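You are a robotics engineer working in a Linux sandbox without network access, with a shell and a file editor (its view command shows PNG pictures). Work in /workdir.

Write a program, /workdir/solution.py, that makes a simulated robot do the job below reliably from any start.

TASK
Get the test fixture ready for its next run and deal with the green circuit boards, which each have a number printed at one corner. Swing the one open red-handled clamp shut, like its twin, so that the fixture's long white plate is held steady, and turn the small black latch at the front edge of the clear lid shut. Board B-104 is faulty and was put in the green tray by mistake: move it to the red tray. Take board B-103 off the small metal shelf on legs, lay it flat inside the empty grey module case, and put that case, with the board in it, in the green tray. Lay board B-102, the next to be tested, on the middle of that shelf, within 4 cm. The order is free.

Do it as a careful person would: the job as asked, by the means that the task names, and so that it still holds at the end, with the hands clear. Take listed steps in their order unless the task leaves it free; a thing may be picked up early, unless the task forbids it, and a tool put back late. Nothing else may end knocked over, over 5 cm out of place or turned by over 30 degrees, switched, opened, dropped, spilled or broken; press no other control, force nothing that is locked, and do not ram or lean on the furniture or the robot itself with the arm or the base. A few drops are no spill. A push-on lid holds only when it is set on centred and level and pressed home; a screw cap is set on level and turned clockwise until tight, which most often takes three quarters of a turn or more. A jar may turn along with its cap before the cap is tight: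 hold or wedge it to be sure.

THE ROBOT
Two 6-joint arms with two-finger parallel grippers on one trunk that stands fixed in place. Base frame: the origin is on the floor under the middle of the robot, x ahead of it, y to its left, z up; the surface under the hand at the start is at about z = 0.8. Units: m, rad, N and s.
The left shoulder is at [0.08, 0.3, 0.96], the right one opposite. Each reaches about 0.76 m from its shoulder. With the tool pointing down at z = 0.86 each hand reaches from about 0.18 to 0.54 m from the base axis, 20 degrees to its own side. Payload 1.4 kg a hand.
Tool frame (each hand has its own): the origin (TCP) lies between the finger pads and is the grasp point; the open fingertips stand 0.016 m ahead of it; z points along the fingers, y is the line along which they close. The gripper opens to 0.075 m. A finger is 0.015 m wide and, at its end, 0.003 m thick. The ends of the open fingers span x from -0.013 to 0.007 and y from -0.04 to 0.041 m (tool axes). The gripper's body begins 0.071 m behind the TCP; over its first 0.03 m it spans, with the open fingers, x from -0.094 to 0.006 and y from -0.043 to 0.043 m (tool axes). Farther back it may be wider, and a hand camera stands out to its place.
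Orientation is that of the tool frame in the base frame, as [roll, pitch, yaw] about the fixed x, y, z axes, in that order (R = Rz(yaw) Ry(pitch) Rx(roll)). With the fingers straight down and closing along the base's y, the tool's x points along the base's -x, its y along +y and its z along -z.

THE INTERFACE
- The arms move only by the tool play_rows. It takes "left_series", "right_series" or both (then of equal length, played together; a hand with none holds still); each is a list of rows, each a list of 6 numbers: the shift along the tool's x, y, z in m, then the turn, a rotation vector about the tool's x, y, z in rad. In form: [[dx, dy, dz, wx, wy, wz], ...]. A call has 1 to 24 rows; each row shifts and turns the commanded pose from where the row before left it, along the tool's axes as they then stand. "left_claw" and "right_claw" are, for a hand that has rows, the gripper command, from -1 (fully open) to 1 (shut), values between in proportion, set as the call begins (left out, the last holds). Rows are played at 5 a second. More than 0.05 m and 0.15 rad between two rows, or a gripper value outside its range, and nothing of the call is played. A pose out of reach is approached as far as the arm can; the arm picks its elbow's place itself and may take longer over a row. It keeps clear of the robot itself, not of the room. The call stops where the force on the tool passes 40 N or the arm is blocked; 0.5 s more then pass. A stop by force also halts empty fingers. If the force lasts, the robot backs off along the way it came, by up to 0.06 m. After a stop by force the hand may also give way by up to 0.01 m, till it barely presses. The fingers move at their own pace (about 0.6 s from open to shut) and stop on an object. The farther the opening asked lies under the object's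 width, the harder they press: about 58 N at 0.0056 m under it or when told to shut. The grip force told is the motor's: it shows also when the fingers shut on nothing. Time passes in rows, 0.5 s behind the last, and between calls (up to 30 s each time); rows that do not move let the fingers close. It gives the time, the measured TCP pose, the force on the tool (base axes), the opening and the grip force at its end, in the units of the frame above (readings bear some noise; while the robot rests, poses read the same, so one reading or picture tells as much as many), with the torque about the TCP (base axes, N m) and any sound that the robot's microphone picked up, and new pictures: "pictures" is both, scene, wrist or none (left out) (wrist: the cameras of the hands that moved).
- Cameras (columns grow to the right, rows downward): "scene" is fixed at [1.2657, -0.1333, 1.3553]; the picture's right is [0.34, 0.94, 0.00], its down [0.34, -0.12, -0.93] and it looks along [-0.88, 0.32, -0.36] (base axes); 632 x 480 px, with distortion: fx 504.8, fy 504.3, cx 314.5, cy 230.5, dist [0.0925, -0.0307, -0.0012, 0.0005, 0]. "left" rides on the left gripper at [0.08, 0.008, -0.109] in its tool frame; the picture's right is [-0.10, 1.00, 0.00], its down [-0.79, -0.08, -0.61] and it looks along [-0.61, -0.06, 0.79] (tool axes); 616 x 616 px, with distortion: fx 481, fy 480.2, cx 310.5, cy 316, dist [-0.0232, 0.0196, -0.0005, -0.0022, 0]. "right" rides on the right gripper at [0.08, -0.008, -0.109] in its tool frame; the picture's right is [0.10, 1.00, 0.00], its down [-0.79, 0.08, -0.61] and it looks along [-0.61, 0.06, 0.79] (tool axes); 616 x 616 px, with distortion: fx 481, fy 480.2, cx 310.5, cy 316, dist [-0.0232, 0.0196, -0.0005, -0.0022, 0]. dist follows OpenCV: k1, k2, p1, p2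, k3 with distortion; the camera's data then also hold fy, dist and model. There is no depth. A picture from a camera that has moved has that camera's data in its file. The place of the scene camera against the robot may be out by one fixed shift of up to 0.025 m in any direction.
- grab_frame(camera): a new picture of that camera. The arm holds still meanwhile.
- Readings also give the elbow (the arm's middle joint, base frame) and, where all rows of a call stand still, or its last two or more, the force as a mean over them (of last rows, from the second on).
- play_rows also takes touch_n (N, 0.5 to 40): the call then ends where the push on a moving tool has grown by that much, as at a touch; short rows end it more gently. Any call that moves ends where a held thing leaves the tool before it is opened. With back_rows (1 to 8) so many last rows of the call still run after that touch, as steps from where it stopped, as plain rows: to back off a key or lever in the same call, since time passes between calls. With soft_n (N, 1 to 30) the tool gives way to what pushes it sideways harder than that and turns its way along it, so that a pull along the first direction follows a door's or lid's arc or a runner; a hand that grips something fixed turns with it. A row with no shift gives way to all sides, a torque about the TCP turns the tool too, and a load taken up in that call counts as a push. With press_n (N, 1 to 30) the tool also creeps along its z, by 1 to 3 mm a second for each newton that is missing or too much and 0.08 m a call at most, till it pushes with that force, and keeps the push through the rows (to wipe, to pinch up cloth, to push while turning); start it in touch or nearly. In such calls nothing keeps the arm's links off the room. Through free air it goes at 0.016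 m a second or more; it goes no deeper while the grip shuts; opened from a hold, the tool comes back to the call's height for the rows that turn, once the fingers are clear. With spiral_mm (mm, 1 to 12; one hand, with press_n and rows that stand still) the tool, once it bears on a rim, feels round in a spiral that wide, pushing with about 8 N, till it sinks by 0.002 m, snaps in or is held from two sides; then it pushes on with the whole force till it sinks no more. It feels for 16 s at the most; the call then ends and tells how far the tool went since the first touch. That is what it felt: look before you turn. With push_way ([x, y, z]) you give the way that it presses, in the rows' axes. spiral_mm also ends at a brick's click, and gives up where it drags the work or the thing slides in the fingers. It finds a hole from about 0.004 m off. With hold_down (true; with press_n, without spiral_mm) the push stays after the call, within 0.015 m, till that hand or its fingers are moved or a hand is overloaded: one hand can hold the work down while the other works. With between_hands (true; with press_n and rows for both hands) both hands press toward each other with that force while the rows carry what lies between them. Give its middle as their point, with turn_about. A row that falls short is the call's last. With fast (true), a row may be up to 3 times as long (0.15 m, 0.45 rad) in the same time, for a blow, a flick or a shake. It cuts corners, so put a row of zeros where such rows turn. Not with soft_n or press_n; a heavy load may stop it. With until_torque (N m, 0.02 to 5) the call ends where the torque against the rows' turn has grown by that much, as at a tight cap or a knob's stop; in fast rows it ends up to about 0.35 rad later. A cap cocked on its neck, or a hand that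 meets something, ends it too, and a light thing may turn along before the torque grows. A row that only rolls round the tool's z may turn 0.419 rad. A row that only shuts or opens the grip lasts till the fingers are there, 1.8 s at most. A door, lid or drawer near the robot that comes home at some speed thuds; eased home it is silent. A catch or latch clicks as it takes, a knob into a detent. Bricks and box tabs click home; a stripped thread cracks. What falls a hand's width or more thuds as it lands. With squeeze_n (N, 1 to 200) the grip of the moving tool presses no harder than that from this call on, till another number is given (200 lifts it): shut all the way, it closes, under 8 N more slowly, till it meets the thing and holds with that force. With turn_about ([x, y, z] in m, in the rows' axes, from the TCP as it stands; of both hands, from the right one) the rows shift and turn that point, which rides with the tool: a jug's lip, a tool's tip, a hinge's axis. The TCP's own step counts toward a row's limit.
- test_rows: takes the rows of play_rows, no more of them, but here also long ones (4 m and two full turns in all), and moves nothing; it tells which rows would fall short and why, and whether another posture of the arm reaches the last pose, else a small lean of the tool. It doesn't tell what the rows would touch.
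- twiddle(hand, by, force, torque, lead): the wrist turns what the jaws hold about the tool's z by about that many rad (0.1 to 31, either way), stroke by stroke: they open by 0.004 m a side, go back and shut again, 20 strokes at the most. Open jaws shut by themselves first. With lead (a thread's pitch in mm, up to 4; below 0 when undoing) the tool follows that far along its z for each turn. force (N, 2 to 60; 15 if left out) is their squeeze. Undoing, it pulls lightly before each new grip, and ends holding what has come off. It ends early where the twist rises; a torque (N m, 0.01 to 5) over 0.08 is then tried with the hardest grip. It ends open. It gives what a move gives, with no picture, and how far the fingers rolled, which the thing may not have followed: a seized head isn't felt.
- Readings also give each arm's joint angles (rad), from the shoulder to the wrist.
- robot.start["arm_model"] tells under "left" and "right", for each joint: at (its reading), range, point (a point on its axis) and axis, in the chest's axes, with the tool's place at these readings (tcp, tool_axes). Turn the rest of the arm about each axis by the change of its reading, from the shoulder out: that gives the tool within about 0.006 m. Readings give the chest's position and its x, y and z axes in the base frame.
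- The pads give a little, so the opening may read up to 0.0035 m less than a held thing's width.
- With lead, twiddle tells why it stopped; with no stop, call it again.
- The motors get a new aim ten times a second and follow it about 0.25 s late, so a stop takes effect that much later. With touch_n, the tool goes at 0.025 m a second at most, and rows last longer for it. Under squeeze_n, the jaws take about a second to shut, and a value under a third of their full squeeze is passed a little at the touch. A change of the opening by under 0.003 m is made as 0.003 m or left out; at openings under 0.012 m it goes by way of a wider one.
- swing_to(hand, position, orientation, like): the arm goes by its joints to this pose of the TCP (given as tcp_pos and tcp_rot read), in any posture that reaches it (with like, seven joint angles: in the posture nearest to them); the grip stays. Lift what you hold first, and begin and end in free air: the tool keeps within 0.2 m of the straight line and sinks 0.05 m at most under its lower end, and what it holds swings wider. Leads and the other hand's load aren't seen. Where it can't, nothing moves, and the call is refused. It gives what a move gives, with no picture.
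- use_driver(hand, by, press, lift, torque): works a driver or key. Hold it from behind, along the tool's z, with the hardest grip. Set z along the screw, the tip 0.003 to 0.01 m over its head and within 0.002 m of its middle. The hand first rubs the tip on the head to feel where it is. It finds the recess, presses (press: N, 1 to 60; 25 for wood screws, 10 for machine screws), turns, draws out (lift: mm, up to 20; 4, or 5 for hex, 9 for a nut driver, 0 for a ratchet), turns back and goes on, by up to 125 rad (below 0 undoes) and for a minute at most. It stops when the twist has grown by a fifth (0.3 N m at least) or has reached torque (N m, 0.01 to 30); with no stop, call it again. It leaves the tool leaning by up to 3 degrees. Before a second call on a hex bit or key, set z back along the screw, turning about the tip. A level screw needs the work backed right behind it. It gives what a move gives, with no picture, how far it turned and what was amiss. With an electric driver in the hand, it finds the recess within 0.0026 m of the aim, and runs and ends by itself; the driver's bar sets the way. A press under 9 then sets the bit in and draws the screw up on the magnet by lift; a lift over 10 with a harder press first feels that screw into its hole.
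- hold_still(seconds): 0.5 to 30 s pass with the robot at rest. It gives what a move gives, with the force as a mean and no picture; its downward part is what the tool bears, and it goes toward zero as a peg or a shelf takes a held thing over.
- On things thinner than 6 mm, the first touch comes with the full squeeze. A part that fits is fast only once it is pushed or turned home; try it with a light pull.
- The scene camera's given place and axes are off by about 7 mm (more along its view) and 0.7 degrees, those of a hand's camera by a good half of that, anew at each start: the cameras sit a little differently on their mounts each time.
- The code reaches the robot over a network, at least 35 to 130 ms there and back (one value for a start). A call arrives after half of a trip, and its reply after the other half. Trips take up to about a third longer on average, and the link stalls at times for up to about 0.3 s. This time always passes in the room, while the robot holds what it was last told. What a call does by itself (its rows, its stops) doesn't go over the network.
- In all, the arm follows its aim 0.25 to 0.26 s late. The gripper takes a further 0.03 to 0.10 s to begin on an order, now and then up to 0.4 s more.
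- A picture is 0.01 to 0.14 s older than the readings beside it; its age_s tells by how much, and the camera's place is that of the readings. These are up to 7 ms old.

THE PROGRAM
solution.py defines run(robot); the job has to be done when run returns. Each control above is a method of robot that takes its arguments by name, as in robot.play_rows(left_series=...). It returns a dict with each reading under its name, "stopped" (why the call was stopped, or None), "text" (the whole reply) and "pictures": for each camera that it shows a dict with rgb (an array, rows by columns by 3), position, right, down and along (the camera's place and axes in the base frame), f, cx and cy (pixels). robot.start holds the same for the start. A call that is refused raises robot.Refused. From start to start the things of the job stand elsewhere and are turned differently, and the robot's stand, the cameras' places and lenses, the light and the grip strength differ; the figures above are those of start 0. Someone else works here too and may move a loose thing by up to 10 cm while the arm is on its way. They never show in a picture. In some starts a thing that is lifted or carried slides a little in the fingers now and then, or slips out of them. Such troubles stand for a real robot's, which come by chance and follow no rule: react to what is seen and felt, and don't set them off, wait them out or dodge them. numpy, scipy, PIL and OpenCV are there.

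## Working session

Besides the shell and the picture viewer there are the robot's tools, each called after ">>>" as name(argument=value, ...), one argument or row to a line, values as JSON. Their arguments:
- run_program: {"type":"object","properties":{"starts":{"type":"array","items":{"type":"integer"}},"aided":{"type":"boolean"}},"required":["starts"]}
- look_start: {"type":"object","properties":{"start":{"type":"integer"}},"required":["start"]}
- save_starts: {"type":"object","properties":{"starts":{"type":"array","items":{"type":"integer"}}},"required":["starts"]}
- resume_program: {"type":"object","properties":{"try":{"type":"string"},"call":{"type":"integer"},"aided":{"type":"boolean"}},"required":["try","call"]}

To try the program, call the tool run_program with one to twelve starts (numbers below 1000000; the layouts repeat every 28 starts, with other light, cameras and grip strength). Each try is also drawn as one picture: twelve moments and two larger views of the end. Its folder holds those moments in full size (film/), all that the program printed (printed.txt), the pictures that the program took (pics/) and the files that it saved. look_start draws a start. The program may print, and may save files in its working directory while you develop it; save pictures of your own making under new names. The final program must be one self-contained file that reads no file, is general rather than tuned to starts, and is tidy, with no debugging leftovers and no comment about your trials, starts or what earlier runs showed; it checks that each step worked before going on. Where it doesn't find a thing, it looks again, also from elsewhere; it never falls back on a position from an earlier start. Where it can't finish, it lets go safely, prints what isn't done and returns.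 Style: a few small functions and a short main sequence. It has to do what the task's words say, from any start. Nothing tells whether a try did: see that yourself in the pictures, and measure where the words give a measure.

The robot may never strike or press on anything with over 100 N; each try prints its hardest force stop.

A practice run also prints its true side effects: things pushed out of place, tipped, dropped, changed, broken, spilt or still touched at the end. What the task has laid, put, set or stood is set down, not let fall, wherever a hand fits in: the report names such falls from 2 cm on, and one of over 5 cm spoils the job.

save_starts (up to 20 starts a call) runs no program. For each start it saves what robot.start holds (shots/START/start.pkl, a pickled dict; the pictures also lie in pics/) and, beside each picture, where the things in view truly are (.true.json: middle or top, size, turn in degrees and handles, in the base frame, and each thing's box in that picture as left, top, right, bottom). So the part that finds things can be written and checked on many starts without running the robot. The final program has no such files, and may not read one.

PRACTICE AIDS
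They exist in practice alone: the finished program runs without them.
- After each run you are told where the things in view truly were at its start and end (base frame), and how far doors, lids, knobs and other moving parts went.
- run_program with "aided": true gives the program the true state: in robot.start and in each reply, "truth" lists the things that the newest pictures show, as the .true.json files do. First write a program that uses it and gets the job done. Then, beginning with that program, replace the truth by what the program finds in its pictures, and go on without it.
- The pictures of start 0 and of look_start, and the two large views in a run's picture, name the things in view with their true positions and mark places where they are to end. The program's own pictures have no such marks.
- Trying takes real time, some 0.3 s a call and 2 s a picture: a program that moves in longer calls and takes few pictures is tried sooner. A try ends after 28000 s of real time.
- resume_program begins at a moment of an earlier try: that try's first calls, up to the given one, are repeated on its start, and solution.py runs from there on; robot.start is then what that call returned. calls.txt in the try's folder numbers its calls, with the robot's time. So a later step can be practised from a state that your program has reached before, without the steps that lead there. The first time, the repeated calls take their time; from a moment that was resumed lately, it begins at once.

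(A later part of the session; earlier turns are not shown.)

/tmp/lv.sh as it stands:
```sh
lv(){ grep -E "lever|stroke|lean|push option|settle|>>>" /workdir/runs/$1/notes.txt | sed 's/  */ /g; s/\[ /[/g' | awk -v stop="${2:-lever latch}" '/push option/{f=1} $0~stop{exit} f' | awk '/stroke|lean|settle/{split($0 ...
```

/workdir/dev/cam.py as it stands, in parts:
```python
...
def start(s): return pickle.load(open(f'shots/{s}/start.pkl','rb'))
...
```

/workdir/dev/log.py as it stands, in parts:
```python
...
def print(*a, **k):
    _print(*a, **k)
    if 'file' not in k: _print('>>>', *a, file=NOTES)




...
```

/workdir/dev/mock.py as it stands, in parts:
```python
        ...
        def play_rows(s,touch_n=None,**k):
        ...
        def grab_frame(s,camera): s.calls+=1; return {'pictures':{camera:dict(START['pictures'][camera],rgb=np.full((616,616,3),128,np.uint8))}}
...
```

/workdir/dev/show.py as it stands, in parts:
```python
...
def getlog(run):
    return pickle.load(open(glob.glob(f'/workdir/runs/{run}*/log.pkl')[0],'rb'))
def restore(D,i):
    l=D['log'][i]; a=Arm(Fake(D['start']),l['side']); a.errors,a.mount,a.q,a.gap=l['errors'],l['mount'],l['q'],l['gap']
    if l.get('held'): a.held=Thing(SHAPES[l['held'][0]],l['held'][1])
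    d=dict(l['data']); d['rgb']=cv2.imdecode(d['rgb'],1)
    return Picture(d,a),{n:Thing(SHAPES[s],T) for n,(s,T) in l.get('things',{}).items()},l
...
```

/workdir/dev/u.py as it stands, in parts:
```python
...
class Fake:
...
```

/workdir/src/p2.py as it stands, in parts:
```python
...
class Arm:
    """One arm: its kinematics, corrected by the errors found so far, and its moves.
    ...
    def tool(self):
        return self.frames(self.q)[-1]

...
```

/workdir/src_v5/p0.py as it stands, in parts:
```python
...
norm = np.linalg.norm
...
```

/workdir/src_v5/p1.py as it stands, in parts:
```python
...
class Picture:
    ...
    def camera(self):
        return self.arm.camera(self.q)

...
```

```bash
cd /workdir && . /tmp/lv.sh; lv 027_start132; cat dev/lev.py; cat dev/log.py | head -120
```

```text
[1] push option left 3.77 [18 84 -105 11] [18 17 10 7] [18 30 7] [9 3 0 0]
[7] lever clamp 0.662 58 [-1 -0 -5] #2 TRUE 58 err [21 -4 -5]
[7] push option left 6 [18 84 -105 5] [18 12 1 1] [11 24 5] [5 2 2 4]
[10] lever clamp 0.412 58 [-0 -3 -2] #3 TRUE 58 err [21 -8 -8 ]
[10] push option left 6.16 [18 78 -105 0] [18 9 1 1] [11 25 13] [5 3 7 10]
[12]se[0 -0 -0] st[6 0 0] st[6 -1 0] st[4 -3 0 ] st[9 -4 2] st[9 -2 1] st[1 1 0] st[-11 2 -1] st[-5 2 -0] le[-1 0 0] le[-2 0 -0] le[-3 0 0] le[-7 2 -1] le[15 1 -0] le[-5 0 -0] le[-2 0 0 ] le[-10 -0 -0] le[4 -0 -0] se[0 -2 11] se[0 1 -4] se[0 0 -12] se[-0 -1 16] 
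>>> clamp: stopped in row 8 (left hand): the arm was blocked; the commanded pose is now the measured one
[34] push option left 6.15 [18 78 -105 0] [18 9 1 1] [11 25 13] [5 3 7 10]
[40] lever clamp 0.651 14 [1 3 -6] #6 TRUE 14 err [25 -2 -6]
[40] push option left 6.24 [-12 96 60 5] [8 4 2 1] [25 23 15] [1 1 2 4]
[42] lever clamp 0.637 12 [4 2 0] #7 TRUE 14 err [29 -0 -5]
[42] push option left 7.86 [-12 96 60 5] [4 1 1 1] [26 21 15] [1 2 5 7]
[44]se[0 -1 -40 ] se[-0 -2 4] se[-0 -2 6] se[-0 -2 1] st[14 1 0] st[-11 2 0] st[-15 1 -1] le[4 4 -0] le[-3 -1 1] le[-1 1 0 ] le[11 1 0] le[-2 1 -0] le[0 1 -0] le[5 1 0] le[12 1 0] le[-8 -0 0 ] se[0 0 7] se[-0 0 6] se[-0 0 2] 
[64] lever clamp 0.001 0 [-0 -0 0] #8 TRUE 14 err [29 -0 -5]
>>> clamp: it is not to be seen
[64] push option left 7.87 [-12 96 60 5] [4 1 1 1] [26 21 15] [1 2 5 7]
[70] lever clamp 0.00531 4 [-0 -1 -0] #11 TRUE 14 err [23 -7 -0]
>>> clamp: it is not to be seen
[70] push option left 6.13 [-12 96 60 0] [8 4 2 1] [21 21 15] [1 1 1 3]
[76] lever clamp 0.619 14 [2 1 -7] #14 TRUE 14 err [26 -5 -7]
[76] push option left 7 [-12 96 60 5] [6 2 1 1] [26 23 15] [1 1 4 6]
[78] lever clamp 0.634 14 [0 0 0] #15 TRUE 14 err [26 -5 -7]
[78] push option left 7.01 [-12 96 60 0] [6 2 1 1] [20 22 15] [1 1 4 6]
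[80]se[0 -0 -14] se[0 0 -0] st[0 0 -0] st[15 2 -0] st[0 0 -0] le[-4 1 0] le[3 -0 1] le[-6 0 0] le[-4 0 0] le[-16 -0 -1 ] le[-2 1 0] le[8 1 -0] le[-3 1 -0] le[-9 0 0] se[-0 -0 7] se[-1 -0 11] se[0 0 3] 
[98] lever clamp 0.001 4 [0 0 0] #16 TRUE 9 err [26 -5 -7]
>>> clamp: it is not to be seen
[98] push option left 7.02 [-12 96 60 0] [6 2 1 1] [20 22 15] [1 1 4 6]
[104] lever clamp 0.00577 58 [-0 -0 1] #19 TRUE 9 err [22 -8 1 ]
>>> clamp: it is not to be seen
[104] push option left 5.79 [-12 96 60 0] [9 5 2 1] [20 22 15] [1 1 1 3]
[110] lever clamp 0.675 10 [3 2 -6] #22 TRUE 9 err [27 -4 -6]
[110] push option left 7.78 [-12 96 60 5] [4 2 1 1] [26 20 15] [1 2 4 6]
[112] lever clamp 0.63 8 [0 0 1] #23 TRUE 9 err [28 -4 -5]
[112] push option left 7.95 [-12 96 60 5] [3 1 1 1] [26 19 15] [1 3 4 7 ]
[114]se[1 -2 -26] se[1 -1 -19] se[1 -2 17] se[1 -2 22] st[-13 -2 0] st[-7 -0 -0] le[0 2 -0] le[15 -0 1] le[12 -1 1] le[-13 1 -1] le[4 1 0] le[8 0 1] le[7 -0 1] le[-9 -0 -0] le[-10 -0 -0] se[1 0 -7] se[0 1 -3] 
>>> clamp: stopped in row 8 (left hand): the arm was blocked; the commanded pose is now the measured one
[131] push option left 7.98 [-12 96 60 5] [3 1 1 1] [26 19 15] [1 3 4 7 ]
[137] lever clamp 0.627 8 [1 4 -5] #26 TRUE 9 err [26 -2 -5]
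[137] push option left 6.79 [-12 96 60 5] [6 3 2 1] [26 19 15] [1 1 2 4]
[139] lever clamp 0.613 6 [1 -0 0] #27 TRUE 9 err [27 -3 -5]
[139] push option left 7.56 [-12 96 60 11] [4 2 1 1] [27 19 15] [1 2 3 5]
[141]se[2 -1 -22] 
>>> clamp: stopped in row 6 (left hand): the arm was blocked; the commanded pose is now the measured one
[142] push option left 7.39 [-12 96 60 11] [4 2 1 1] [27 19 15] [1 2 3 5]
[148] lever clamp 0.693 10 [0 3 -7] #30 TRUE 9 err [24 -4 -7]
[148] push option left 5.93 [-12 96 60 5] [8 4 2 1] [26 20 15] [1 1 1 2]
[150] lever clamp 0.62 8 [1 2 0] #31 TRUE 9 err [25 -1 -6]
[150] push option left 6 [-12 96 60 5] [7 4 2 1] [26 19 15] [1 1 1 3]
[152]se[-0 -3 -4] se[-0 -1 -3] se[-0 -1 -3] se[-0 -0 -4] st[7 2 -0] st[25 5 -0] 
>>> clamp: stopped in row 8 (left hand): the arm was blocked; the commanded pose is now the measured one
>>> False
"""lev.py run idx... : lever pictures with the fitted outline"""
from show import *
from p7 import *
ims=[];lab=[]
for a in sys.argv[1:]:
    if not a.isdigit(): D=getlog(a); continue
    pic,_,l=restore(D,int(a)); im=pic.rgb[...,::-1].astype(np.uint8).copy(); n,F,ang,F0=l['lever']
    S=np.divide(LEVERS[n].spheres,1000); c=apply(inv(pic.camera())@F@turn(2,ang),S[:,:3]); rim=pic.project(c+CIRCLE[:,None]*S[:,3:])
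    cv2.polylines(im,[cv2.convexHull(np.int32(16*rim.reshape(-1,2)))],True,(0,255,0),1,cv2.LINE_AA,4); ims.append(im[:330,100:520]); lab.append(a)
mont(ims,min(4,len(ims)),labels=lab)
import pickle, time
LOG = []
np.set_printoptions(precision=1, suppress=True, linewidth=200)
LAST = {}
NOTES = open('notes.txt', 'w')
_print = print


def print(*a, **k):
    _print(*a, **k)
    if 'file' not in k: _print('>>>', *a, file=NOTES)




def note(*a):
    a = [f"{x.score:.2f}/{x.share:.2f}" if isinstance(x, Fit) else f"{x:.3g}" if isinstance(x, float) else x for x in a]
    print(f"[{LAST.get('n', 0)}]", *a, file=NOTES, flush=True)


def true_poses():
    tr = LAST.get('truth') or []
    tr = tr['things'] if isinstance(tr, dict) else tr
    out = []
    for t in tr:
        n = t['name']
        if n == 'circuit board' and 'yaw' in t: out.append((BOARD, pose(t['centre'][:2] + [t['centre'][2] - .009], [0, 0, t['yaw'] * DEG]), t['tilt']))
        if n == 'grey module case' and 'yaw' in t: out.append((CASE, pose(t['centre'][:2] + [t['centre'][2] - .0073], [0, 0, (t['yaw'] + 90) * DEG]) @ shift(-.0085), t['tilt']))
        if n in ('pass tray', 'reject tray'): out.append((GREEN_TRAY if n[0] == 'p' else RED_TRAY, pose(t['centre'][:2] + [.8], [0, 0, (t['yaw'] + 90) * DEG]), 0))
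        if n == 'pick-off shelf': out.append((SHELF, shift(*t['top']) @ shift(y=-.011), 0))
    return out


def versus(shape, T):
    c = [(norm(P[:3, 3] - T[:3, 3]), shape.nearest_twin(P, T), tilt) for s, P, tilt in true_poses() if s is shape or (s is CASE and shape is FULL_CASE)]
    if not c: return ''
    d, P, tilt = min(c, key=lambda c: c[0])
    return f"{(T - P)[:3, 3] * 1000}{six(inv(P) @ levelled(T))[5] / DEG:.1f}" + (f" tilt{tilt}" if tilt else '')


def report(world, pic, fits, wanted):
    arm = pic.arm
    line = [f"{n} {f.score:.2f}/{f.share:.2f}{versus(world.things[n].shape, world.seen[n])}" for n, f in fits.items()]
    if arm.held:
        T = arm.tool() @ arm.held.pose
        if 'case' in world.things and norm((T - world.things['case'].pose)[:3, 3]) < .1: line.append(f"fused {versus(CASE, world.things['case'].pose)}")
        line.append(f"HELD tilt {np.arccos(min(T[2, 2], 1)) / DEG:.1f} {versus(arm.held.shape, T)}")
    note(f"look#{len(LOG) - 1}", arm.side[0], wanted, '|', ' | '.join(line))
    LOG[-1].update(wanted=wanted, errors=arm.errors, mount=arm.mount, q=arm.q, gap=arm.gap, held=arm.held and (SHAPES.index(arm.held.shape), arm.held.pose),
                   things={n: (SHAPES.index(t.shape), t.pose) for n, t in world.things.items()}, fits={n: tuple(f) for n, f in fits.items()})


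SHAPES = [BOARD, CASE, FULL_CASE, SHELF, GREEN_TRAY, RED_TRAY]
_picture = Arm.picture


def picture(self):
    pic = _picture(self)
    LOG[-1].update(errors=self.errors, mount=self.mount, q=self.q, gap=self.gap)
    return pic


Arm.picture = picture


class Spy:
    def __init__(s, robot): s.robot, s.start, s.Refused = robot, robot.start, robot.Refused

    def __getattr__(s, name):
        def call(**k):
            r = getattr(s.robot, name)(**k); LAST['n'] = LAST.get('n', 0) + 1
            if name == 'grab_frame':
                LAST['truth'] = r.get('truth'); d = dict(r['pictures'][k['camera']]); d['rgb'] = cv2.imencode('.png', d['rgb'])[1]
                LOG.append(dict(side=k['camera'], data=d, truth=r.get('truth'), call=LAST['n']))
            else: LAST['reply'] = r
            if r.get('stopped'): note('STOPPED', r['text'][:400])
            return r
        return call


_run = run


def run(robot):
    t0 = time.time()
    try: _run(Spy(robot))
    finally:
        note('real', time.time() - t0, 'sim', LAST.get('reply', {}).get('time'))
        pickle.dump(dict(log=LOG, trace=TRACE, start=dict(robot.start)), open('log.pkl', 'wb'))


def lever_true(name):
    tr = LAST.get('truth') or []
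    tr = tr['things'] if isinstance(tr, dict) else tr
    return next((t for t in tr if t['name'] == ('lid latch' if name == 'latch' else 'console-side clamp lever')), None)


def lever_truth(lever, pic, angle, offset):
    t = lever_true(lever.name); F = pose(pic.camera()[:3, :3] @ offset) @ lever.frame
    LOG[-1].update(lever=(lever.name, F, angle, lever.frame))
    return f"#{len(LOG) - 1} " + ('' if t is None else f"TRUE {t['now']} err {(F[:3, 3] - t['pivot'] - (0, 0, .049 * (lever.name == 'latch'))) * 1000}")


TRACE = []


def trace(arm, path, aims, stopped):
    TRACE.append(dict(n=LAST.get('n'), side=arm.side, path=path, aims=aims, q=arm.q, motors=arm.angles(LAST['reply'][arm.side + '_joint angles']), stopped=stopped, held=bool(arm.held), r=norm(arm.tool()[:2, 3] - arm.base[:2]), text=sounds()))


def sounds():
    r = LAST['reply']
    return [l for l in r['text'].split('\n') if not l.startswith(('left_', 'right_', 'time', 'chest'))]
```

```bash
cd /workdir && cat dev/show.py | head -50; ./py dev/show.py 027_start132 6 7 8 11 14 16 19 22 raw
```

```text
"""show.py run idx... : pictures of a run with the model drawn in"""
from u import *
from p5 import *
SHAPES=[BOARD,CASE,FULL_CASE,SHELF,GREEN_TRAY,RED_TRAY]
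def getlog(run):
    return pickle.load(open(glob.glob(f'/workdir/runs/{run}*/log.pkl')[0],'rb'))
def restore(D,i):
    l=D['log'][i]; a=Arm(Fake(D['start']),l['side']); a.errors,a.mount,a.q,a.gap=l['errors'],l['mount'],l['q'],l['gap']
    if l.get('held'): a.held=Thing(SHAPES[l['held'][0]],l['held'][1])
    d=dict(l['data']); d['rgb']=cv2.imdecode(d['rgb'],1)
    return Picture(d,a),{n:Thing(SHAPES[s],T) for n,(s,T) in l.get('things',{}).items()},l
def wire(im,pic,shape,T,col):
    if T[2,3]<.03: return
    for a,b in pic.project(apply(T,shape.ends.reshape(-1,3))).reshape(-1,2,2):
        if abs(a).max()<2000 and abs(b).max()<2000: cv2.line(im,tuple((a*16).astype(int)),tuple(((a+(b-a)*.4)*16).astype(int)),col,1,cv2.LINE_AA,4)
if __name__=='__main__':
    D=getlog(sys.argv[1]); ims=[]; raw='raw' in sys.argv; idx=[int(i) for i in sys.argv[2:] if i!='raw']
    for i in idx:
        pic,things,l=restore(D,i); im=pic.rgb[...,::-1].astype(np.uint8).copy()
        if not raw:
            for n,t in things.items(): wire(im,pic,t.shape,inv(pic.camera())@t.pose,(0,255,0) if n in l['fits'] else (0,128,255))
            if pic.arm.held: wire(im,pic,pic.arm.held.shape,inv(pic.arm.lens())@pic.arm.held.pose,(255,0,255))
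        ims.append(im[:440])
    mont(ims,min(3,len(ims)),labels=idx)
```

View /workdir/v/a.png

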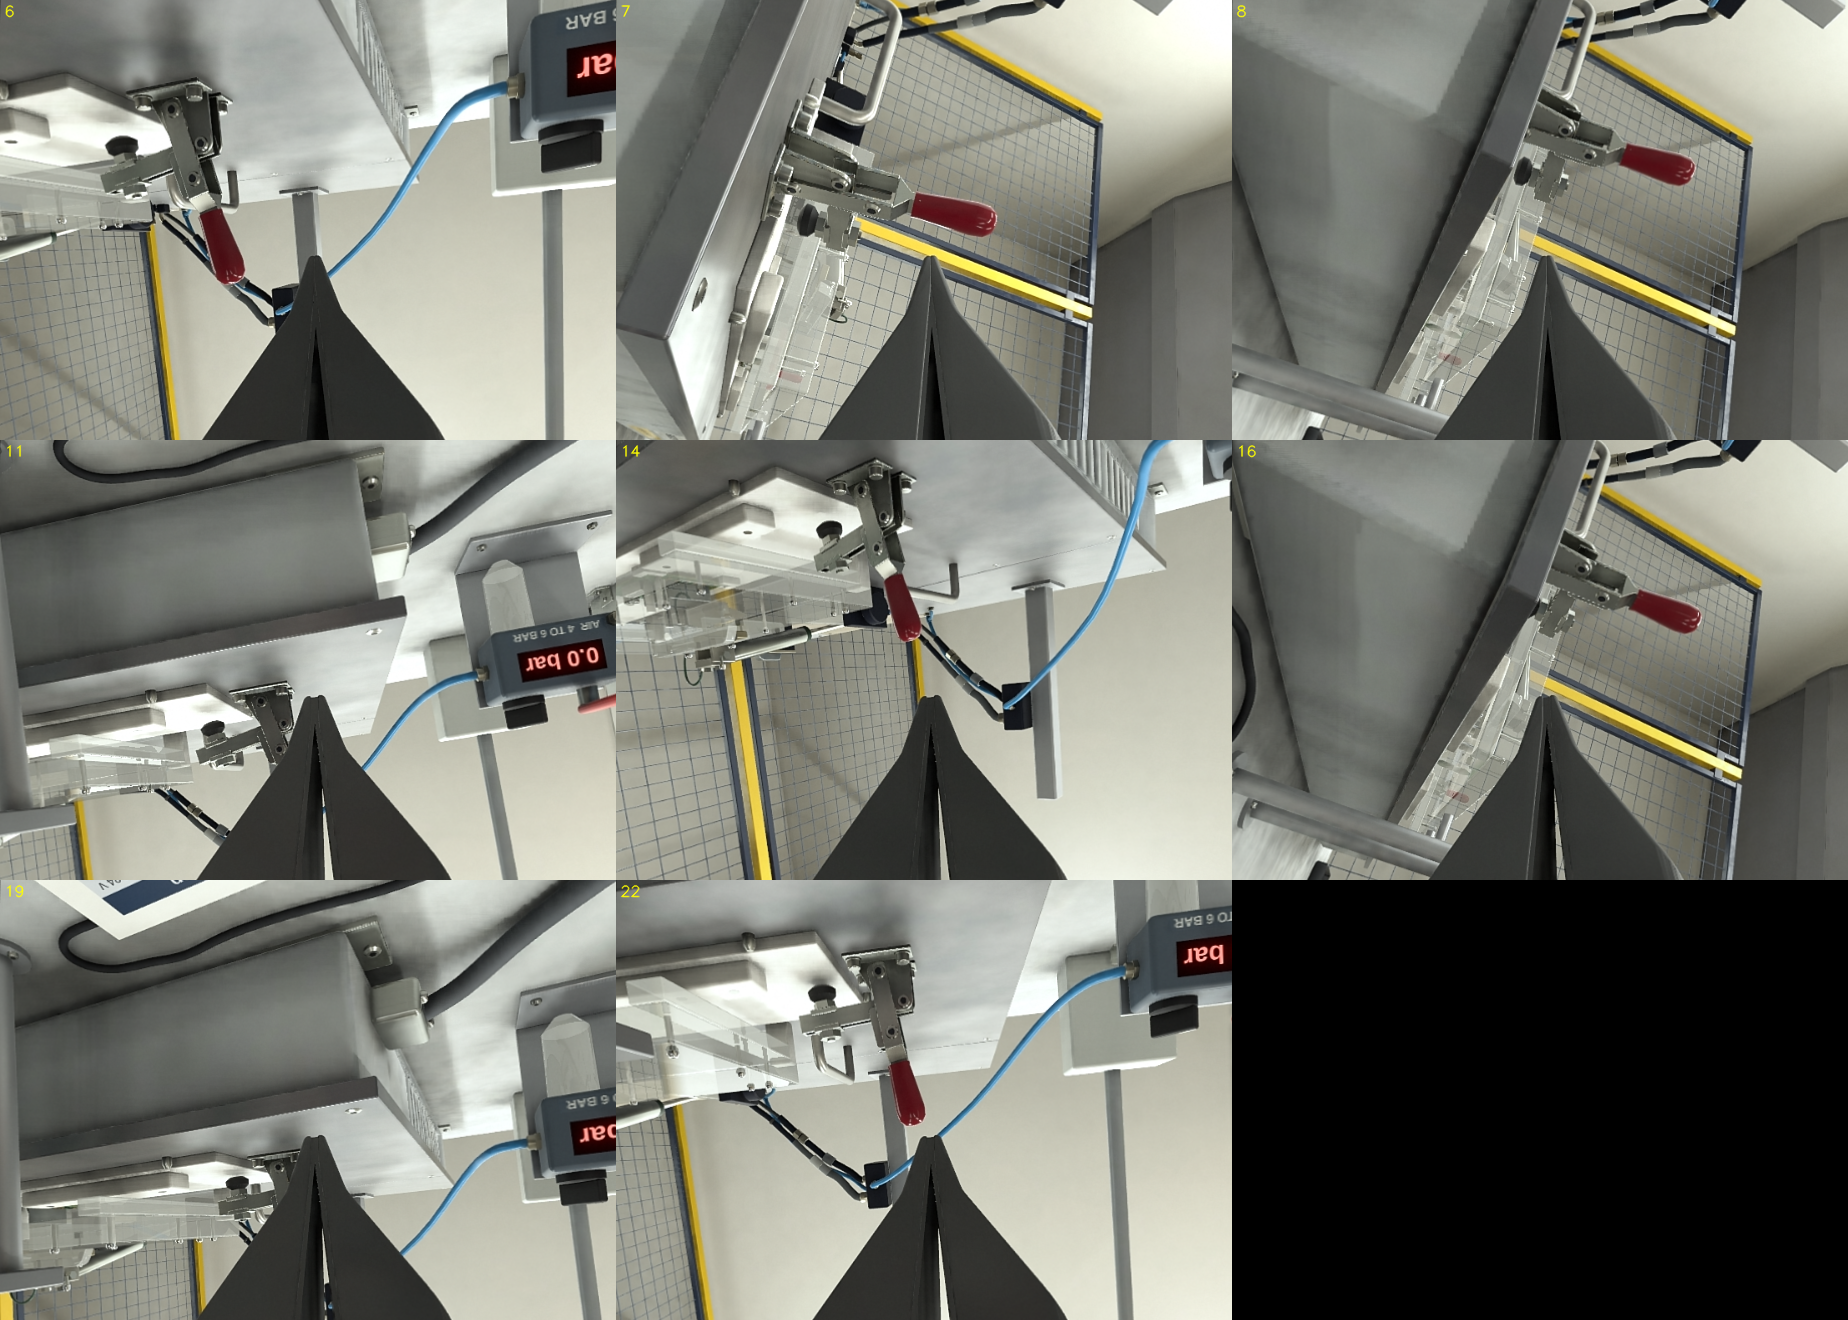

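```bash
cd /workdir && sed -n 1,400p src/p1.py | grep -n "class Picture" -A42; cat > dev/t70.py <<'E'
from show import *
from p7 import *
np.set_printoptions(precision=3,suppress=True,linewidth=200)
D=getlog(sys.argv[1])
for i in range(len(D['log'])):
    pic,_,l=restore(D,i); a=pic.arm; d=l['data']
    a0=Arm(Fake(D['start']),l['side'])
    C=a0.camera(l['q']); 
    print(i,l['call'],'cam diff mm',(C[:3,3]-d['position'])*1000,'along diff',np.degrees(np.arccos(min(1,C[:3,2]@np.array(d['along'])/norm(d['along'])))),'q',l['q'], 'tool',a.tool()[:3,3])
for t in D['trace']:
    if int(sys.argv[2])<=t['n']<=int(sys.argv[3]): print(t['n'],len(t['path']),'goal',t['path'][-1],'q',t['q'],t['stopped'],t['text'])
E
./py dev/t70.py 027_start132 60 72
```

```text
73:class Picture:
74-    """An undistorted picture of a hand's camera, with the state of the arm that took it."""
75-
76-    def __init__(self, data, arm):
77-        self.K = np.array([[data["f"], 0, data["cx"]], [0, data["fy"], data["cy"]], [0, 0, 1]])
78-        self.rgb = cv2.undistort(data["rgb"], self.K, np.array(data["dist"])).astype(np.float32)
79-        self.tone = np.sqrt(cv2.GaussianBlur(self.rgb, (0, 0), 0.7) / 255 + 0.02)
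80-        self.arm, self.q, self.gap, self.boards = arm, arm.q, arm.gap, None
81-        self.mask_hand()
82-
83-    def camera(self):
84-        return self.arm.camera(self.q)
85-
86-    def project(self, points):
87-        return points[..., :2] / np.maximum(points[..., 2:], 0.01) * np.diag(self.K)[:2] + self.K[:2, 2]
88-
89-    def mask_hand(self):
90-        """Mark what the hand leaves free, and balance the colours on the bright part of that."""
91-        self.free = np.pad(np.ones(np.subtract(self.rgb.shape[:2], 10), np.float32), 5)
92-        for side in (-1, 1):
93-            tip, knee, root = ([(x, side * (self.gap / 2 + y), z) for x in (back, .007) for y in (0, thick)]
94-                               for back, thick, z in [(-.008, .004, .017), (-.025, .009, -.012), (-.094, .027, -.06)])
95-            body = [(x, side * y, z) for x in (-.094, .007) for y in (-.01, .07) for z in (-.06, -.085)]
96-            for part in (tip + knee, knee + root, body):
97-                hull = cv2.convexHull(self.project(apply(inv(self.arm.lens()), part)).astype(np.int32))
98-                cv2.fillConvexPoly(self.free, hull, 0)
99-                cv2.polylines(self.free, [hull], True, 0, 6)
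100-        pixels = self.rgb[self.free > 0][::20]
101-        self.white = np.median(pixels[pixels.min(1) >= np.percentile(pixels.min(1), 70)], 0)
102-
103-    def shows(self, shape, T):
104-        """Whether a fair share of the shape at T (camera frame) has the colours that it should have."""
105-        for colour, points in shape.colours.items():
106-            uv = self.project(apply(T, points))
107-            seen = (sample(self.free, uv) > 0.5) & ~shape.hides(T, apply(T, points))
108-            if coloured(sample(self.rgb, uv)[seen] / self.white, colour).sum() < 0.3 * seen.sum() - 0.5:
109-                return False
110-        return True
111-
112-
113-def coloured(rgb, colour):
114-    r, g, b = np.moveaxis(rgb + 0.02, -1, 0)
115-    red, green, dark = r > 1.5 * g, g > 1.13 * np.sqrt(r * b), r + g + b < 1.25
0 3 cam diff mm [0.356 1.263 0.248] along diff 0.16221174488232346 q [-0.467  0.733  0.562  1.278  0.258  0.321] tool [0.502 0.036 1.067]
1 5 cam diff mm [0.468 1.391 0.037] along diff 0.11856106648006855 q [-0.6    0.688  0.639  1.211 -0.002 -0.003] tool [ 0.495 -0.     1.067]
2 7 cam diff mm [-0.357 -0.679 -0.066] along diff 0.17772021884152475 q [-0.243  0.852  0.909  0.431 -0.021 -0.012] tool [0.696 0.144 0.986]
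3 10 cam diff mm [-0.134 -1.021 -0.607] along diff 0.053845169049658505 q [-0.199  0.939  1.456 -0.531 -0.189 -1.873] tool [0.732 0.152 0.939]
4 36 cam diff mm [0.219 1.36  0.433] along diff 0.13385290391172266 q [-0.602  0.799  0.454  1.325 -0.007  0.002] tool [ 0.499 -0.002  1.059]
5 38 cam diff mm [ 0.412  0.777 -0.051] along diff 0.07890997728592655 q [-0.602  0.766  0.463  1.307 -0.005  0.007] tool [ 0.498 -0.002  1.075]
6 40 cam diff mm [-0.341 -1.256 -0.297] along diff 0.17264228728752623 q [-0.253  0.918  0.792  0.475 -0.021 -0.014] tool [0.706 0.134 0.986]
7 42 cam diff mm [0.52  0.968 0.262] along diff 0.14845205830488137 q [-0.255  1.028  1.382 -0.808  0.269  1.014] tool [0.737 0.113 0.944]
8 64 cam diff mm [ 0.233 -0.939  1.763] along diff 0.07877072666554752 q [-0.288  0.981  1.354 -0.85   0.23   1.012] tool [0.736 0.096 1.   ]
9 66 cam diff mm [0.274 0.353 1.186] along diff 0.46899393708028236 q [-0.604  0.89   0.403  1.48   0.054 -0.03 ] tool [0.472 0.001 1.015]
10 68 cam diff mm [0.081 0.684 0.631] along diff 0.12727010417850776 q [-0.604  0.82   0.37   1.401 -0.001 -0.005] tool [0.491 0.001 1.066]
11 70 cam diff mm [-0.852 -1.007 -0.506] along diff 0.1983599857862375 q [-0.449  0.78   0.939  0.595 -0.372 -0.222] tool [0.636 0.077 0.994]
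12 72 cam diff mm [ 0.577  1.317 -0.388] along diff 0.29141607254913743 q [-0.605  0.766  0.513  1.292 -0.012 -0.007] tool [ 0.497 -0.003  1.06 ]
13 74 cam diff mm [-0.047 -0.004  0.042] along diff 0.04409586386550458 q [-0.604  0.759  0.529  1.288 -0.011  0.002] tool [ 0.497 -0.002  1.059]
14 76 cam diff mm [ 0.451 -1.283 -0.513] along diff 0.12643081905568052 q [-0.149  0.791  0.841  0.586  0.34   0.218] tool [0.677 0.158 1.029]
15 78 cam diff mm [ 0.557  1.6   -0.679] along diff 0.15692813800500022 q [-0.258  1.005  1.374 -0.782  0.265  1.012] tool [0.736 0.111 0.957]
16 98 cam diff mm [ 0.33  -0.909  0.837] along diff 0.07851083158734234 q [-0.288  0.984  1.356 -0.836  0.237  1.011] tool [0.734 0.095 0.992]
17 100 cam diff mm [0.309 0.749 2.156] along diff 0.6970414507017566 q [-0.576  0.963  0.342  1.417  0.029  0.065] tool [0.507 0.005 1.   ]
18 102 cam diff mm [ 0.29   1.189 -0.169] along diff 0.14070477154560992 q [-0.598  0.899  0.276  1.398  0.003 -0.002] tool [ 0.506 -0.007  1.055]
19 104 cam diff mm [-0.33  -0.776 -0.95 ] along diff 0.1906395192503167 q [-0.304  0.735  1.061  0.469 -0.032 -0.005] tool [0.654 0.116 0.985]
20 106 cam diff mm [0.599 1.448 0.272] along diff 0.21459177336155486 q [-0.6    0.745  0.538  1.276 -0.011  0.016] tool [ 0.499 -0.001  1.064]
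21 108 cam diff mm [ 0.52   1.26  -0.053] along diff 0.15986183626993522 q [-0.607  0.782  0.464  1.328 -0.011  0.009] tool [ 0.496 -0.003  1.063]
22 110 cam diff mm [-0.736 -0.673 -0.31 ] along diff 0.2368231750219954 q [-0.447  0.77   0.93   0.555 -0.367 -0.216] tool [0.644 0.074 1.009]
23 112 cam diff mm [ 0.123 -0.771  0.389] along diff 0.06484534829672138 q [-0.262  1.023  1.33  -0.773  0.26   1.028] tool [0.742 0.107 0.963]
24 133 cam diff mm [0.595 0.94  1.031] along diff 0.3478368803480265 q [-0.591  0.902  0.281  1.435  0.006  0.007] tool [0.501 0.001 1.048]
25 135 cam diff mm [0.631 0.875 1.687] along diff 0.6163974437371254 q [-0.6    0.824  0.276  1.374  0.005  0.002] tool [ 0.502 -0.006  1.097]
26 137 cam diff mm [-0.198 -1.157 -0.15 ] along diff 0.07460357949051147 q [-0.161  0.86   0.716  0.675  0.33   0.223] tool [0.681 0.151 1.023]
27 139 cam diff mm [0.725 1.734 0.14 ] along diff 0.15169904149673857 q [-0.269  1.052  1.335 -0.794  0.261  1.023] tool [0.739 0.103 0.946]
28 144 cam diff mm [ 0.506  0.808 -0.214] along diff 0.10168112565023671 q [-0.612  0.663  0.654  1.211 -0.021  0.003] tool [ 0.493 -0.002  1.074]
29 146 cam diff mm [-0.531 -0.132 -0.274] along diff 0.057430953688210745 q [-0.612  0.675  0.623  1.236 -0.014  0.003] tool [ 0.491 -0.002  1.075]
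30 148 cam diff mm [-0.291 -0.441 -0.389] along diff 0.09881645253308495 q [-0.302  0.663  1.054  0.456  0.002 -0.012] tool [0.652 0.112 1.034]
31 150 cam diff mm [ 0.151 -0.152 -0.453] along diff 0.15677024454988972 q [-0.269  1.011  1.365 -0.805  0.257  1.007] tool [0.735 0.104 0.963]
60 5 goal [-0.293  1.473  0.431 -0.354  0.227  1.016] q [-0.292  1.477  0.405 -0.344  0.229  1.016] None ["left joints allow a turn about the tool's z of: [1.047, -0.349]", 'stops so far: 1']
61 3 goal [-0.293  1.473  0.431 -0.354  0.227  1.016] q [-0.292  1.466  0.435 -0.365  0.229  1.016] None ["left joints allow a turn about the tool's z of: [1.047, -0.349]", 'stops so far: 1']
62 3 goal [-0.293  1.473  0.431 -0.354  0.227  1.016] q [-0.292  1.459  0.454 -0.368  0.229  1.012] None ["left joints allow a turn about the tool's z of: [1.047, -0.349]", 'stops so far: 1']
63 7 goal [-0.283  1.025  1.342 -0.822  0.238  1.011] q [-0.288  0.981  1.354 -0.85   0.23   1.012] None ["left joints allow a turn about the tool's z of: [1.047, -2.967]", 'stops so far: 1']
65 17 goal [-0.603  0.713  0.561  1.258 -0.011  0.002] q [-0.604  0.89   0.403  1.48   0.054 -0.03 ] None ["left joints allow a turn about the tool's z of: [2.094, -2.094]", 'stops so far: 1']
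67 4 goal [-0.603  0.713  0.561  1.258 -0.011  0.002] q [-0.604  0.82   0.37   1.401 -0.001 -0.005] None ["left joints allow a turn about the tool's z of: [2.094, -2.094]", 'stops so far: 1']
69 8 goal [-0.451  0.751  0.914  0.554 -0.363 -0.216] q [-0.449  0.78   0.939  0.595 -0.372 -0.222] None ["left joints allow a turn about the tool's z of: [2.269, -1.745]", 'stops so far: 1']
71 8 goal [-0.603  0.707  0.57   1.255 -0.01   0.002] q [-0.605  0.766  0.513  1.292 -0.012 -0.007] None ["left joints allow a turn about the tool's z of: [2.094, -2.094]", 'stops so far: 1']
```

```bash
cd /workdir && ./py dev/lev.py 027_start132 7 8 11 14 16 19 | tail -1; sed -n 58,72p runs/027_start132/calls.txt | cut -c1-260; grep -n "^\[6[0-9]\]\|^\[7[0-2]\]" runs/027_start132/notes.txt | cut -c1-220
```

```text
58 112.1 s play_rows
59 113.9 s play_rows
60 114.0 s grab_frame
61 117.0 s play_rows
62 118.8 s play_rows
63 120.1 s play_rows
64 121.9 s play_rows
65 124.2 s play_rows
66 124.4 s grab_frame
67 128.8 s play_rows
68 129.0 s grab_frame
69 131.3 s play_rows
70 131.4 s grab_frame
71 133.8 s play_rows
72 134.0 s grab_frame
68:[60] settle [0.5 0.1 7.9] [-0.6 -0.4  0.2]
69:[61] settle [-0.1  0.3  6.5] [-0.7 -0.5  0.2]
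70:[62] settle [-0.5  0.3  2.9] [-0.2 -0.2 -0.1]
71:[64] lever clamp 0.001 0 [-0.4 -0.1  0.1] #8 TRUE 14.8 err [29.5 -0.9 -5.6]
73:[64] push option left 7.87 [-12.   96.   60.    5.7] [4.4 1.9 1.8 1.7] [26.  21.8 15.7] [1.5 2.8 5.4 7.6]
74:[64] push option right 32.6 [-24.   84.    0.   11.5] [-78.9 -68.7 -60.6 -56.5] [-99. -99. -99.] [20.9 20.3 20.1 20.1]
75:[66] shelf view 0.48/0.62 [ -56.9 -195.6    5.7]
76:[68] shelf view 0.48/0.70 0.53/0.70 0.52/0.70 [-9.9  5.5  1.1] [-3.8  3.4 -3.4] [-16.6   8.2   6.1]
77:[70] lever clamp 0.00531 4 [-0.1 -1.2 -0.8] #11 TRUE 14.8 err [23.4 -7.7 -0.8]
79:[70] push option left 6.13 [-12.  96.  60.   0.] [8.5 4.6 2.  1.9] [21.  21.4 15.4] [1.4 1.4 1.4 3.6]
80:[70] push option right 32.6 [-24.   84.    0.   11.5] [-71.7 -61.4 -53.3 -49.3] [-99. -99. -99.] [20.9 20.3 20.1 20.1]
81:[72] shelf view 0.51/0.70 0.52/0.71 0.51/0.71 [-8.8  6.8 -0.8] [-3.8  5.1 -4.5] [-3.6  4.7 -4.7]
```

View /workdir/v/a.png

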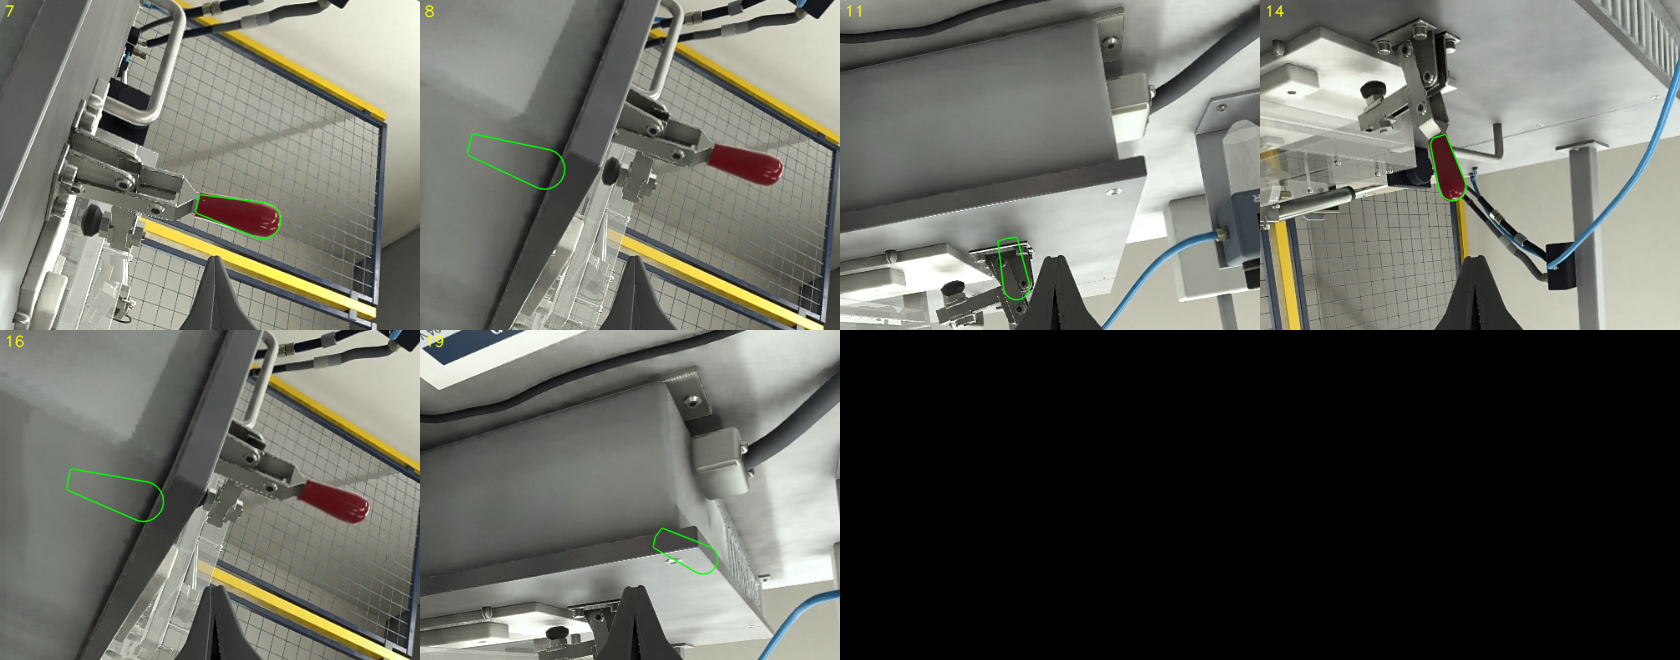

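```bash
cd /workdir && sed -n '208,226p' runs/027_start132/calls.txt | cut -c1-200; cat dev/res.py; cat > solution.py <<'E'
import numpy as np
np.set_printoptions(precision=3, suppress=True, linewidth=200)
def run(robot):
    def show(tag, r):
        print(tag, r.get("time"), np.array(r["left_tcp_pos"]) * 1000, np.array(r["left_joint angles"]), r.get("stopped"))
    show("start", robot.start)
    for i in range(14):
        show("hold", robot.hold_still(seconds=0.5))
    for i in range(6):
        show("zero", robot.play_rows(left_series=[[0] * 6]))
E
```

```text
208 372.6 s play_rows
209 374.2 s play_rows
210 375.4 s play_rows
211 376.7 s play_rows
212 377.9 s play_rows
213 379.6 s play_rows
214 381.4 s play_rows
215 382.9 s play_rows
216 384.3 s play_rows
217 386.5 s play_rows
218 386.7 s grab_frame
219 394.9 s play_rows
220 395.1 s grab_frame
221 397.0 s play_rows
222 397.1 s grab_frame
223 399.9 s play_rows
224 400.0 s grab_frame
225 405.3 s play_rows
226 405.5 s grab_frame
import pickle
RUN, IDX = '022_start132', 55
def restored(robot):
    D = pickle.load(open(f'/workdir/runs/{RUN}/log.pkl', 'rb')); L = D['log'][:IDX + 1]
    class F: start = D['start']
    world = World(F); spy = Spy(robot)
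    for arm in world.arms:
        l = [k for k in L if k['side'] == arm.side and 'errors' in k][-1]
        arm.robot, arm.errors, arm.mount = spy, l['errors'], l['mount']
    world.things = {n: Thing(SHAPES[s], T) for n, (s, T) in [k for k in L if 'things' in k][-1]['things'].items()}
    r = spy.hold_still(seconds=0.5)
    for arm in world.arms: arm.read(r)
    world.busy = [a for a in world.arms if a.side == L[-1]['side']]
    return world, L[-1], spy
_play = Arm.play
def play(self, rows, **o):
    r = _play(self, rows, **o)
    if 0:
        with np.printoptions(precision=3):
            note('  aim', self.aims[-1], 'miss', (self.aims[-1] - self.q) * 1000, [t for t in sounds() if t.strip()][:3], r[self.side + '_tcp_pos'])
    return r
Arm.play = play
def run(robot):
    world, l, spy = restored(robot); arm = world.busy[0]
    try: print(shut(world, 'clamp'))
    finally: pickle.dump(dict(log=LOG, trace=TRACE, start=pickle.load(open(f'/workdir/runs/{RUN}/log.pkl', 'rb'))['start']), open('log.pkl', 'wb'))
```

>>> resume_program(
  try="027_start132",
  call=217,
  aided=true,
)

```text
start 132: the program ran to its end; ended at 408 s after 20 calls; force stops 3, the hardest at 40 N; side effects: none; picture: runs/028_start132/film.png
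truly, at the start (base frame, m): console-side clamp lever middle [0.78, 0.091, 0.932], turned to 58.0 degrees (shut 0.0, open 58.0); lid latch middle [0.677, -0.366, 0.936], turned to 90.0 degrees (shut 0.0, open 90.0); circuit board middle [0.4, -0.33, 0.813], turned 90.0 degrees; circuit board middle [0.566, -0.064, 0.97], turned 128.0 degrees; grey module case middle [0.425, -0.153, 0.807], turned -62.0 degrees; green tray top [0.4, -0.33, 0.803], turned 90.0 degrees; circuit board middle [0.277, -0.139, 0.809], turned -101.0 degrees; pick-off shelf top [0.59, -0.074, 0.961], turned 90.0 degrees; pass tray middle [0.4, -0.33, 0.811], turned 90.0 degrees; emergency stop button middle [0.51, 0.335, 0.886], slid to 0.0 (shut 0.0, open 0.008); flash button middle [0.502, 0.248, 0.835], slid to -0.0 (shut 0.0, open 0.004); programming plug middle [0.5, 0.195, 0.847], turned 90.0 degrees; reset button middle [0.505, 0.425, 0.867], slid to -0.0 (shut 0.0, open 0.004); start button middle [0.505, 0.465, 0.867], slid to -0.0 (shut 0.0, open 0.004); reject tray middle [0.34, 0.106, 0.811], turned -112.0 degrees; module cover middle [0.32, 0.5, 0.818], turned 90.0 degrees
truly, at the end (base frame, m): console-side clamp lever middle [0.78, 0.057, 0.954], turned to 14.8 degrees (shut 0.0, open 58.0); lid latch middle [0.677, -0.366, 0.936], turned to 90.0 degrees (shut 0.0, open 90.0); circuit board middle [0.335, 0.111, 0.813], turned 157.0 degrees; circuit board middle [0.396, -0.332, 0.815], turned 0.0 degrees; grey module case middle [0.403, -0.331, 0.811], turned -90.0 degrees; green tray top [0.4, -0.33, 0.803], turned 90.0 degrees; circuit board middle [0.277, -0.139, 0.809], turned -101.0 degrees; pick-off shelf top [0.59, -0.074, 0.961], turned 90.0 degrees; programming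 lead middle [0.622, 0.123, 0.813]; module cover middle [0.57, 0.085, 0.818], turned 93.0 degrees; electronics module middle [0.562, 0.085, 0.81], turned 93.0 degrees; console-side clamp arm middle [0.78, 0.023, 0.921], turned to 10.9 degrees (shut 0.0, open 90.0); air regulator knob middle [0.84, 0.236, 0.928], turned to 225.0 degrees (shut 0.0, open 270.0); air valve lever middle [0.82, 0.284, 0.933], turned to 0.0 degrees (shut 0.0, open 90.0); emergency stop button middle [0.51, 0.335, 0.886], slid to 0.0 (shut 0.0, open 0.008); pass tray middle [0.4, -0.33, 0.811], turned 90.0 degrees
truly, parts that move: console-side clamp lever turns from 0 (shut) to 58 (open) degrees: 58 at the start, 14.8 to 58 on the way, 14.8 at the end; lid latch turns from 0 (shut) to 90 (open) degrees: 90 at the start, 90 to 90 on the way, 90 at the end; emergency stop button slides from 0 (shut) to 8 (open) mm: 0 at the start, 0 to 0 on the way, 0 at the end; flash button slides from 0 (shut) to 4 (open) mm: -0 at the start, -0 to -0 on the way, -0 at the end; reset button slides from 0 (shut) to 4 (open) mm: -0 at the start, -0 to -0 on the way, -0 at the end; start button slides from 0 (shut) to 4 (open) mm: -0 at the start, -0 to -0 on the way, -0 at the end; console-side clamp arm turns from 0 (shut) to 90 (open) degrees: 88 at the start, 10.9 to 88 on the way, 10.9 at the end; air regulator knob turns from 0 (shut) to 270 (open) degrees: 225 at the start, 225 to 225 on the way, 225 at the end
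start 386.5 [734.2  99.9 977.7] [ 0.286  0.981  0.     1.354 -0.85   1.339 -1.012] None
hold 388.1 [718.9 102.  942.1] [ 0.29   0.97   0.     1.459 -0.866  1.339 -1.011] stopped (left hand): the force on the tool passed its limit at 40 N (the readings are from after the stop); the commanded pose is now the measured one
hold 389.2 [699.  106.8 899.6] [ 0.29   0.962  0.     1.566 -0.864  1.337 -1.011] stopped (left hand): the force on the tool passed its limit at 40 N (the readings are from after the stop); the commanded pose is now the measured one
hold 390.2 [678.7 112.4 863.8] [ 0.291  0.955  0.     1.663 -0.867  1.335 -1.011] stopped (left hand): the force on the tool passed its limit at 40 N (the readings are from after the stop); the commanded pose is now the measured one
hold 391.3 [678.6 112.4 863.4] [ 0.291  0.955  0.     1.663 -0.866  1.335 -1.011] None
hold 392.4 [678.7 112.4 863.4] [ 0.291  0.955  0.     1.662 -0.866  1.335 -1.011] None
hold 393.6 [678.7 112.4 863.3] [ 0.291  0.955  0.     1.662 -0.866  1.335 -1.011] None
hold 394.7 [678.7 112.4 863.3] [ 0.291  0.955  0.     1.662 -0.866  1.335 -1.011] None
hold 395.9 [678.8 112.3 863.3] [ 0.291  0.955  0.     1.662 -0.866  1.335 -1.011] None
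hold 397.0 [678.8 112.3 863.3] [ 0.291  0.955  0.     1.662 -0.866  1.335 -1.011] None
hold 398.1 [678.8 112.3 863.3] [ 0.291  0.955  0.     1.662 -0.864  1.335 -1.011] None
hold 399.2 [678.8 112.3 863.3] [ 0.291  0.955  0.     1.662 -0.864  1.335 -1.011] None
hold 400.4 [678.8 112.3 863.3] [ 0.291  0.955  0.     1.662 -0.864  1.335 -1.011] None
hold 401.5 [678.8 112.3 863.3] [ 0.291  0.955  0.     1.662 -0.864  1.335 -1.011] None
hold 402.6 [678.8 112.3 863.3] [ 0.291  0.955  0.     1.662 -0.864  1.335 -1.011] None
zero 403.5 [678.8 112.3 863.3] [ 0.291  0.955  0.     1.662 -0.864  1.335 -1.011] None
zero 404.3 [678.8 112.3 863.3] [ 0.291  0.955  0.     1.662 -0.864  1.335 -1.011] None
zero 405.1 [678.8 112.3 863.3] [ 0.291  0.955  0.     1.662 -0.864  1.335 -1.011] None
zero 406.0 [678.8 112.3 863.3] [ 0.291  0.955  0.     1.662 -0.864  1.335 -1.011] None
zero 406.9 [678.8 112.3 863.3] [ 0.291  0.955  0.     1.662 -0.864  1.335 -1.011] None
zero 407.8 [678.8 112.3 863.3] [ 0.291  0.955  0.     1.662 -0.864  1.335 -1.011] None
```

```bash
cd /workdir && cat > solution.py <<'E'
import numpy as np, cv2
np.set_printoptions(precision=3, suppress=True, linewidth=200)
def run(robot):
    print(robot.start["text"])
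    ims = []
    for i in range(12):
        r = robot.grab_frame(camera="left")
        p = r["pictures"]["left"]
        print(i, {k: v for k, v in r.items() if k not in ("pictures", "truth", "text")}, np.array(p["position"]) * 1000, p.get("age_s"))
        ims.append(p["rgb"][:330:2, ::2, ::-1])
    print(r["text"])
    cv2.imwrite("seq.png", np.vstack([np.hstack(ims[k:k + 4]) for k in (0, 4, 8)]))
    cv2.imwrite("scene.png", robot.grab_frame(camera="scene")["pictures"]["scene"]["rgb"][..., ::-1])
    print(robot.hold_still(seconds=0.5)["text"])
E
```

```text
(no output)
```

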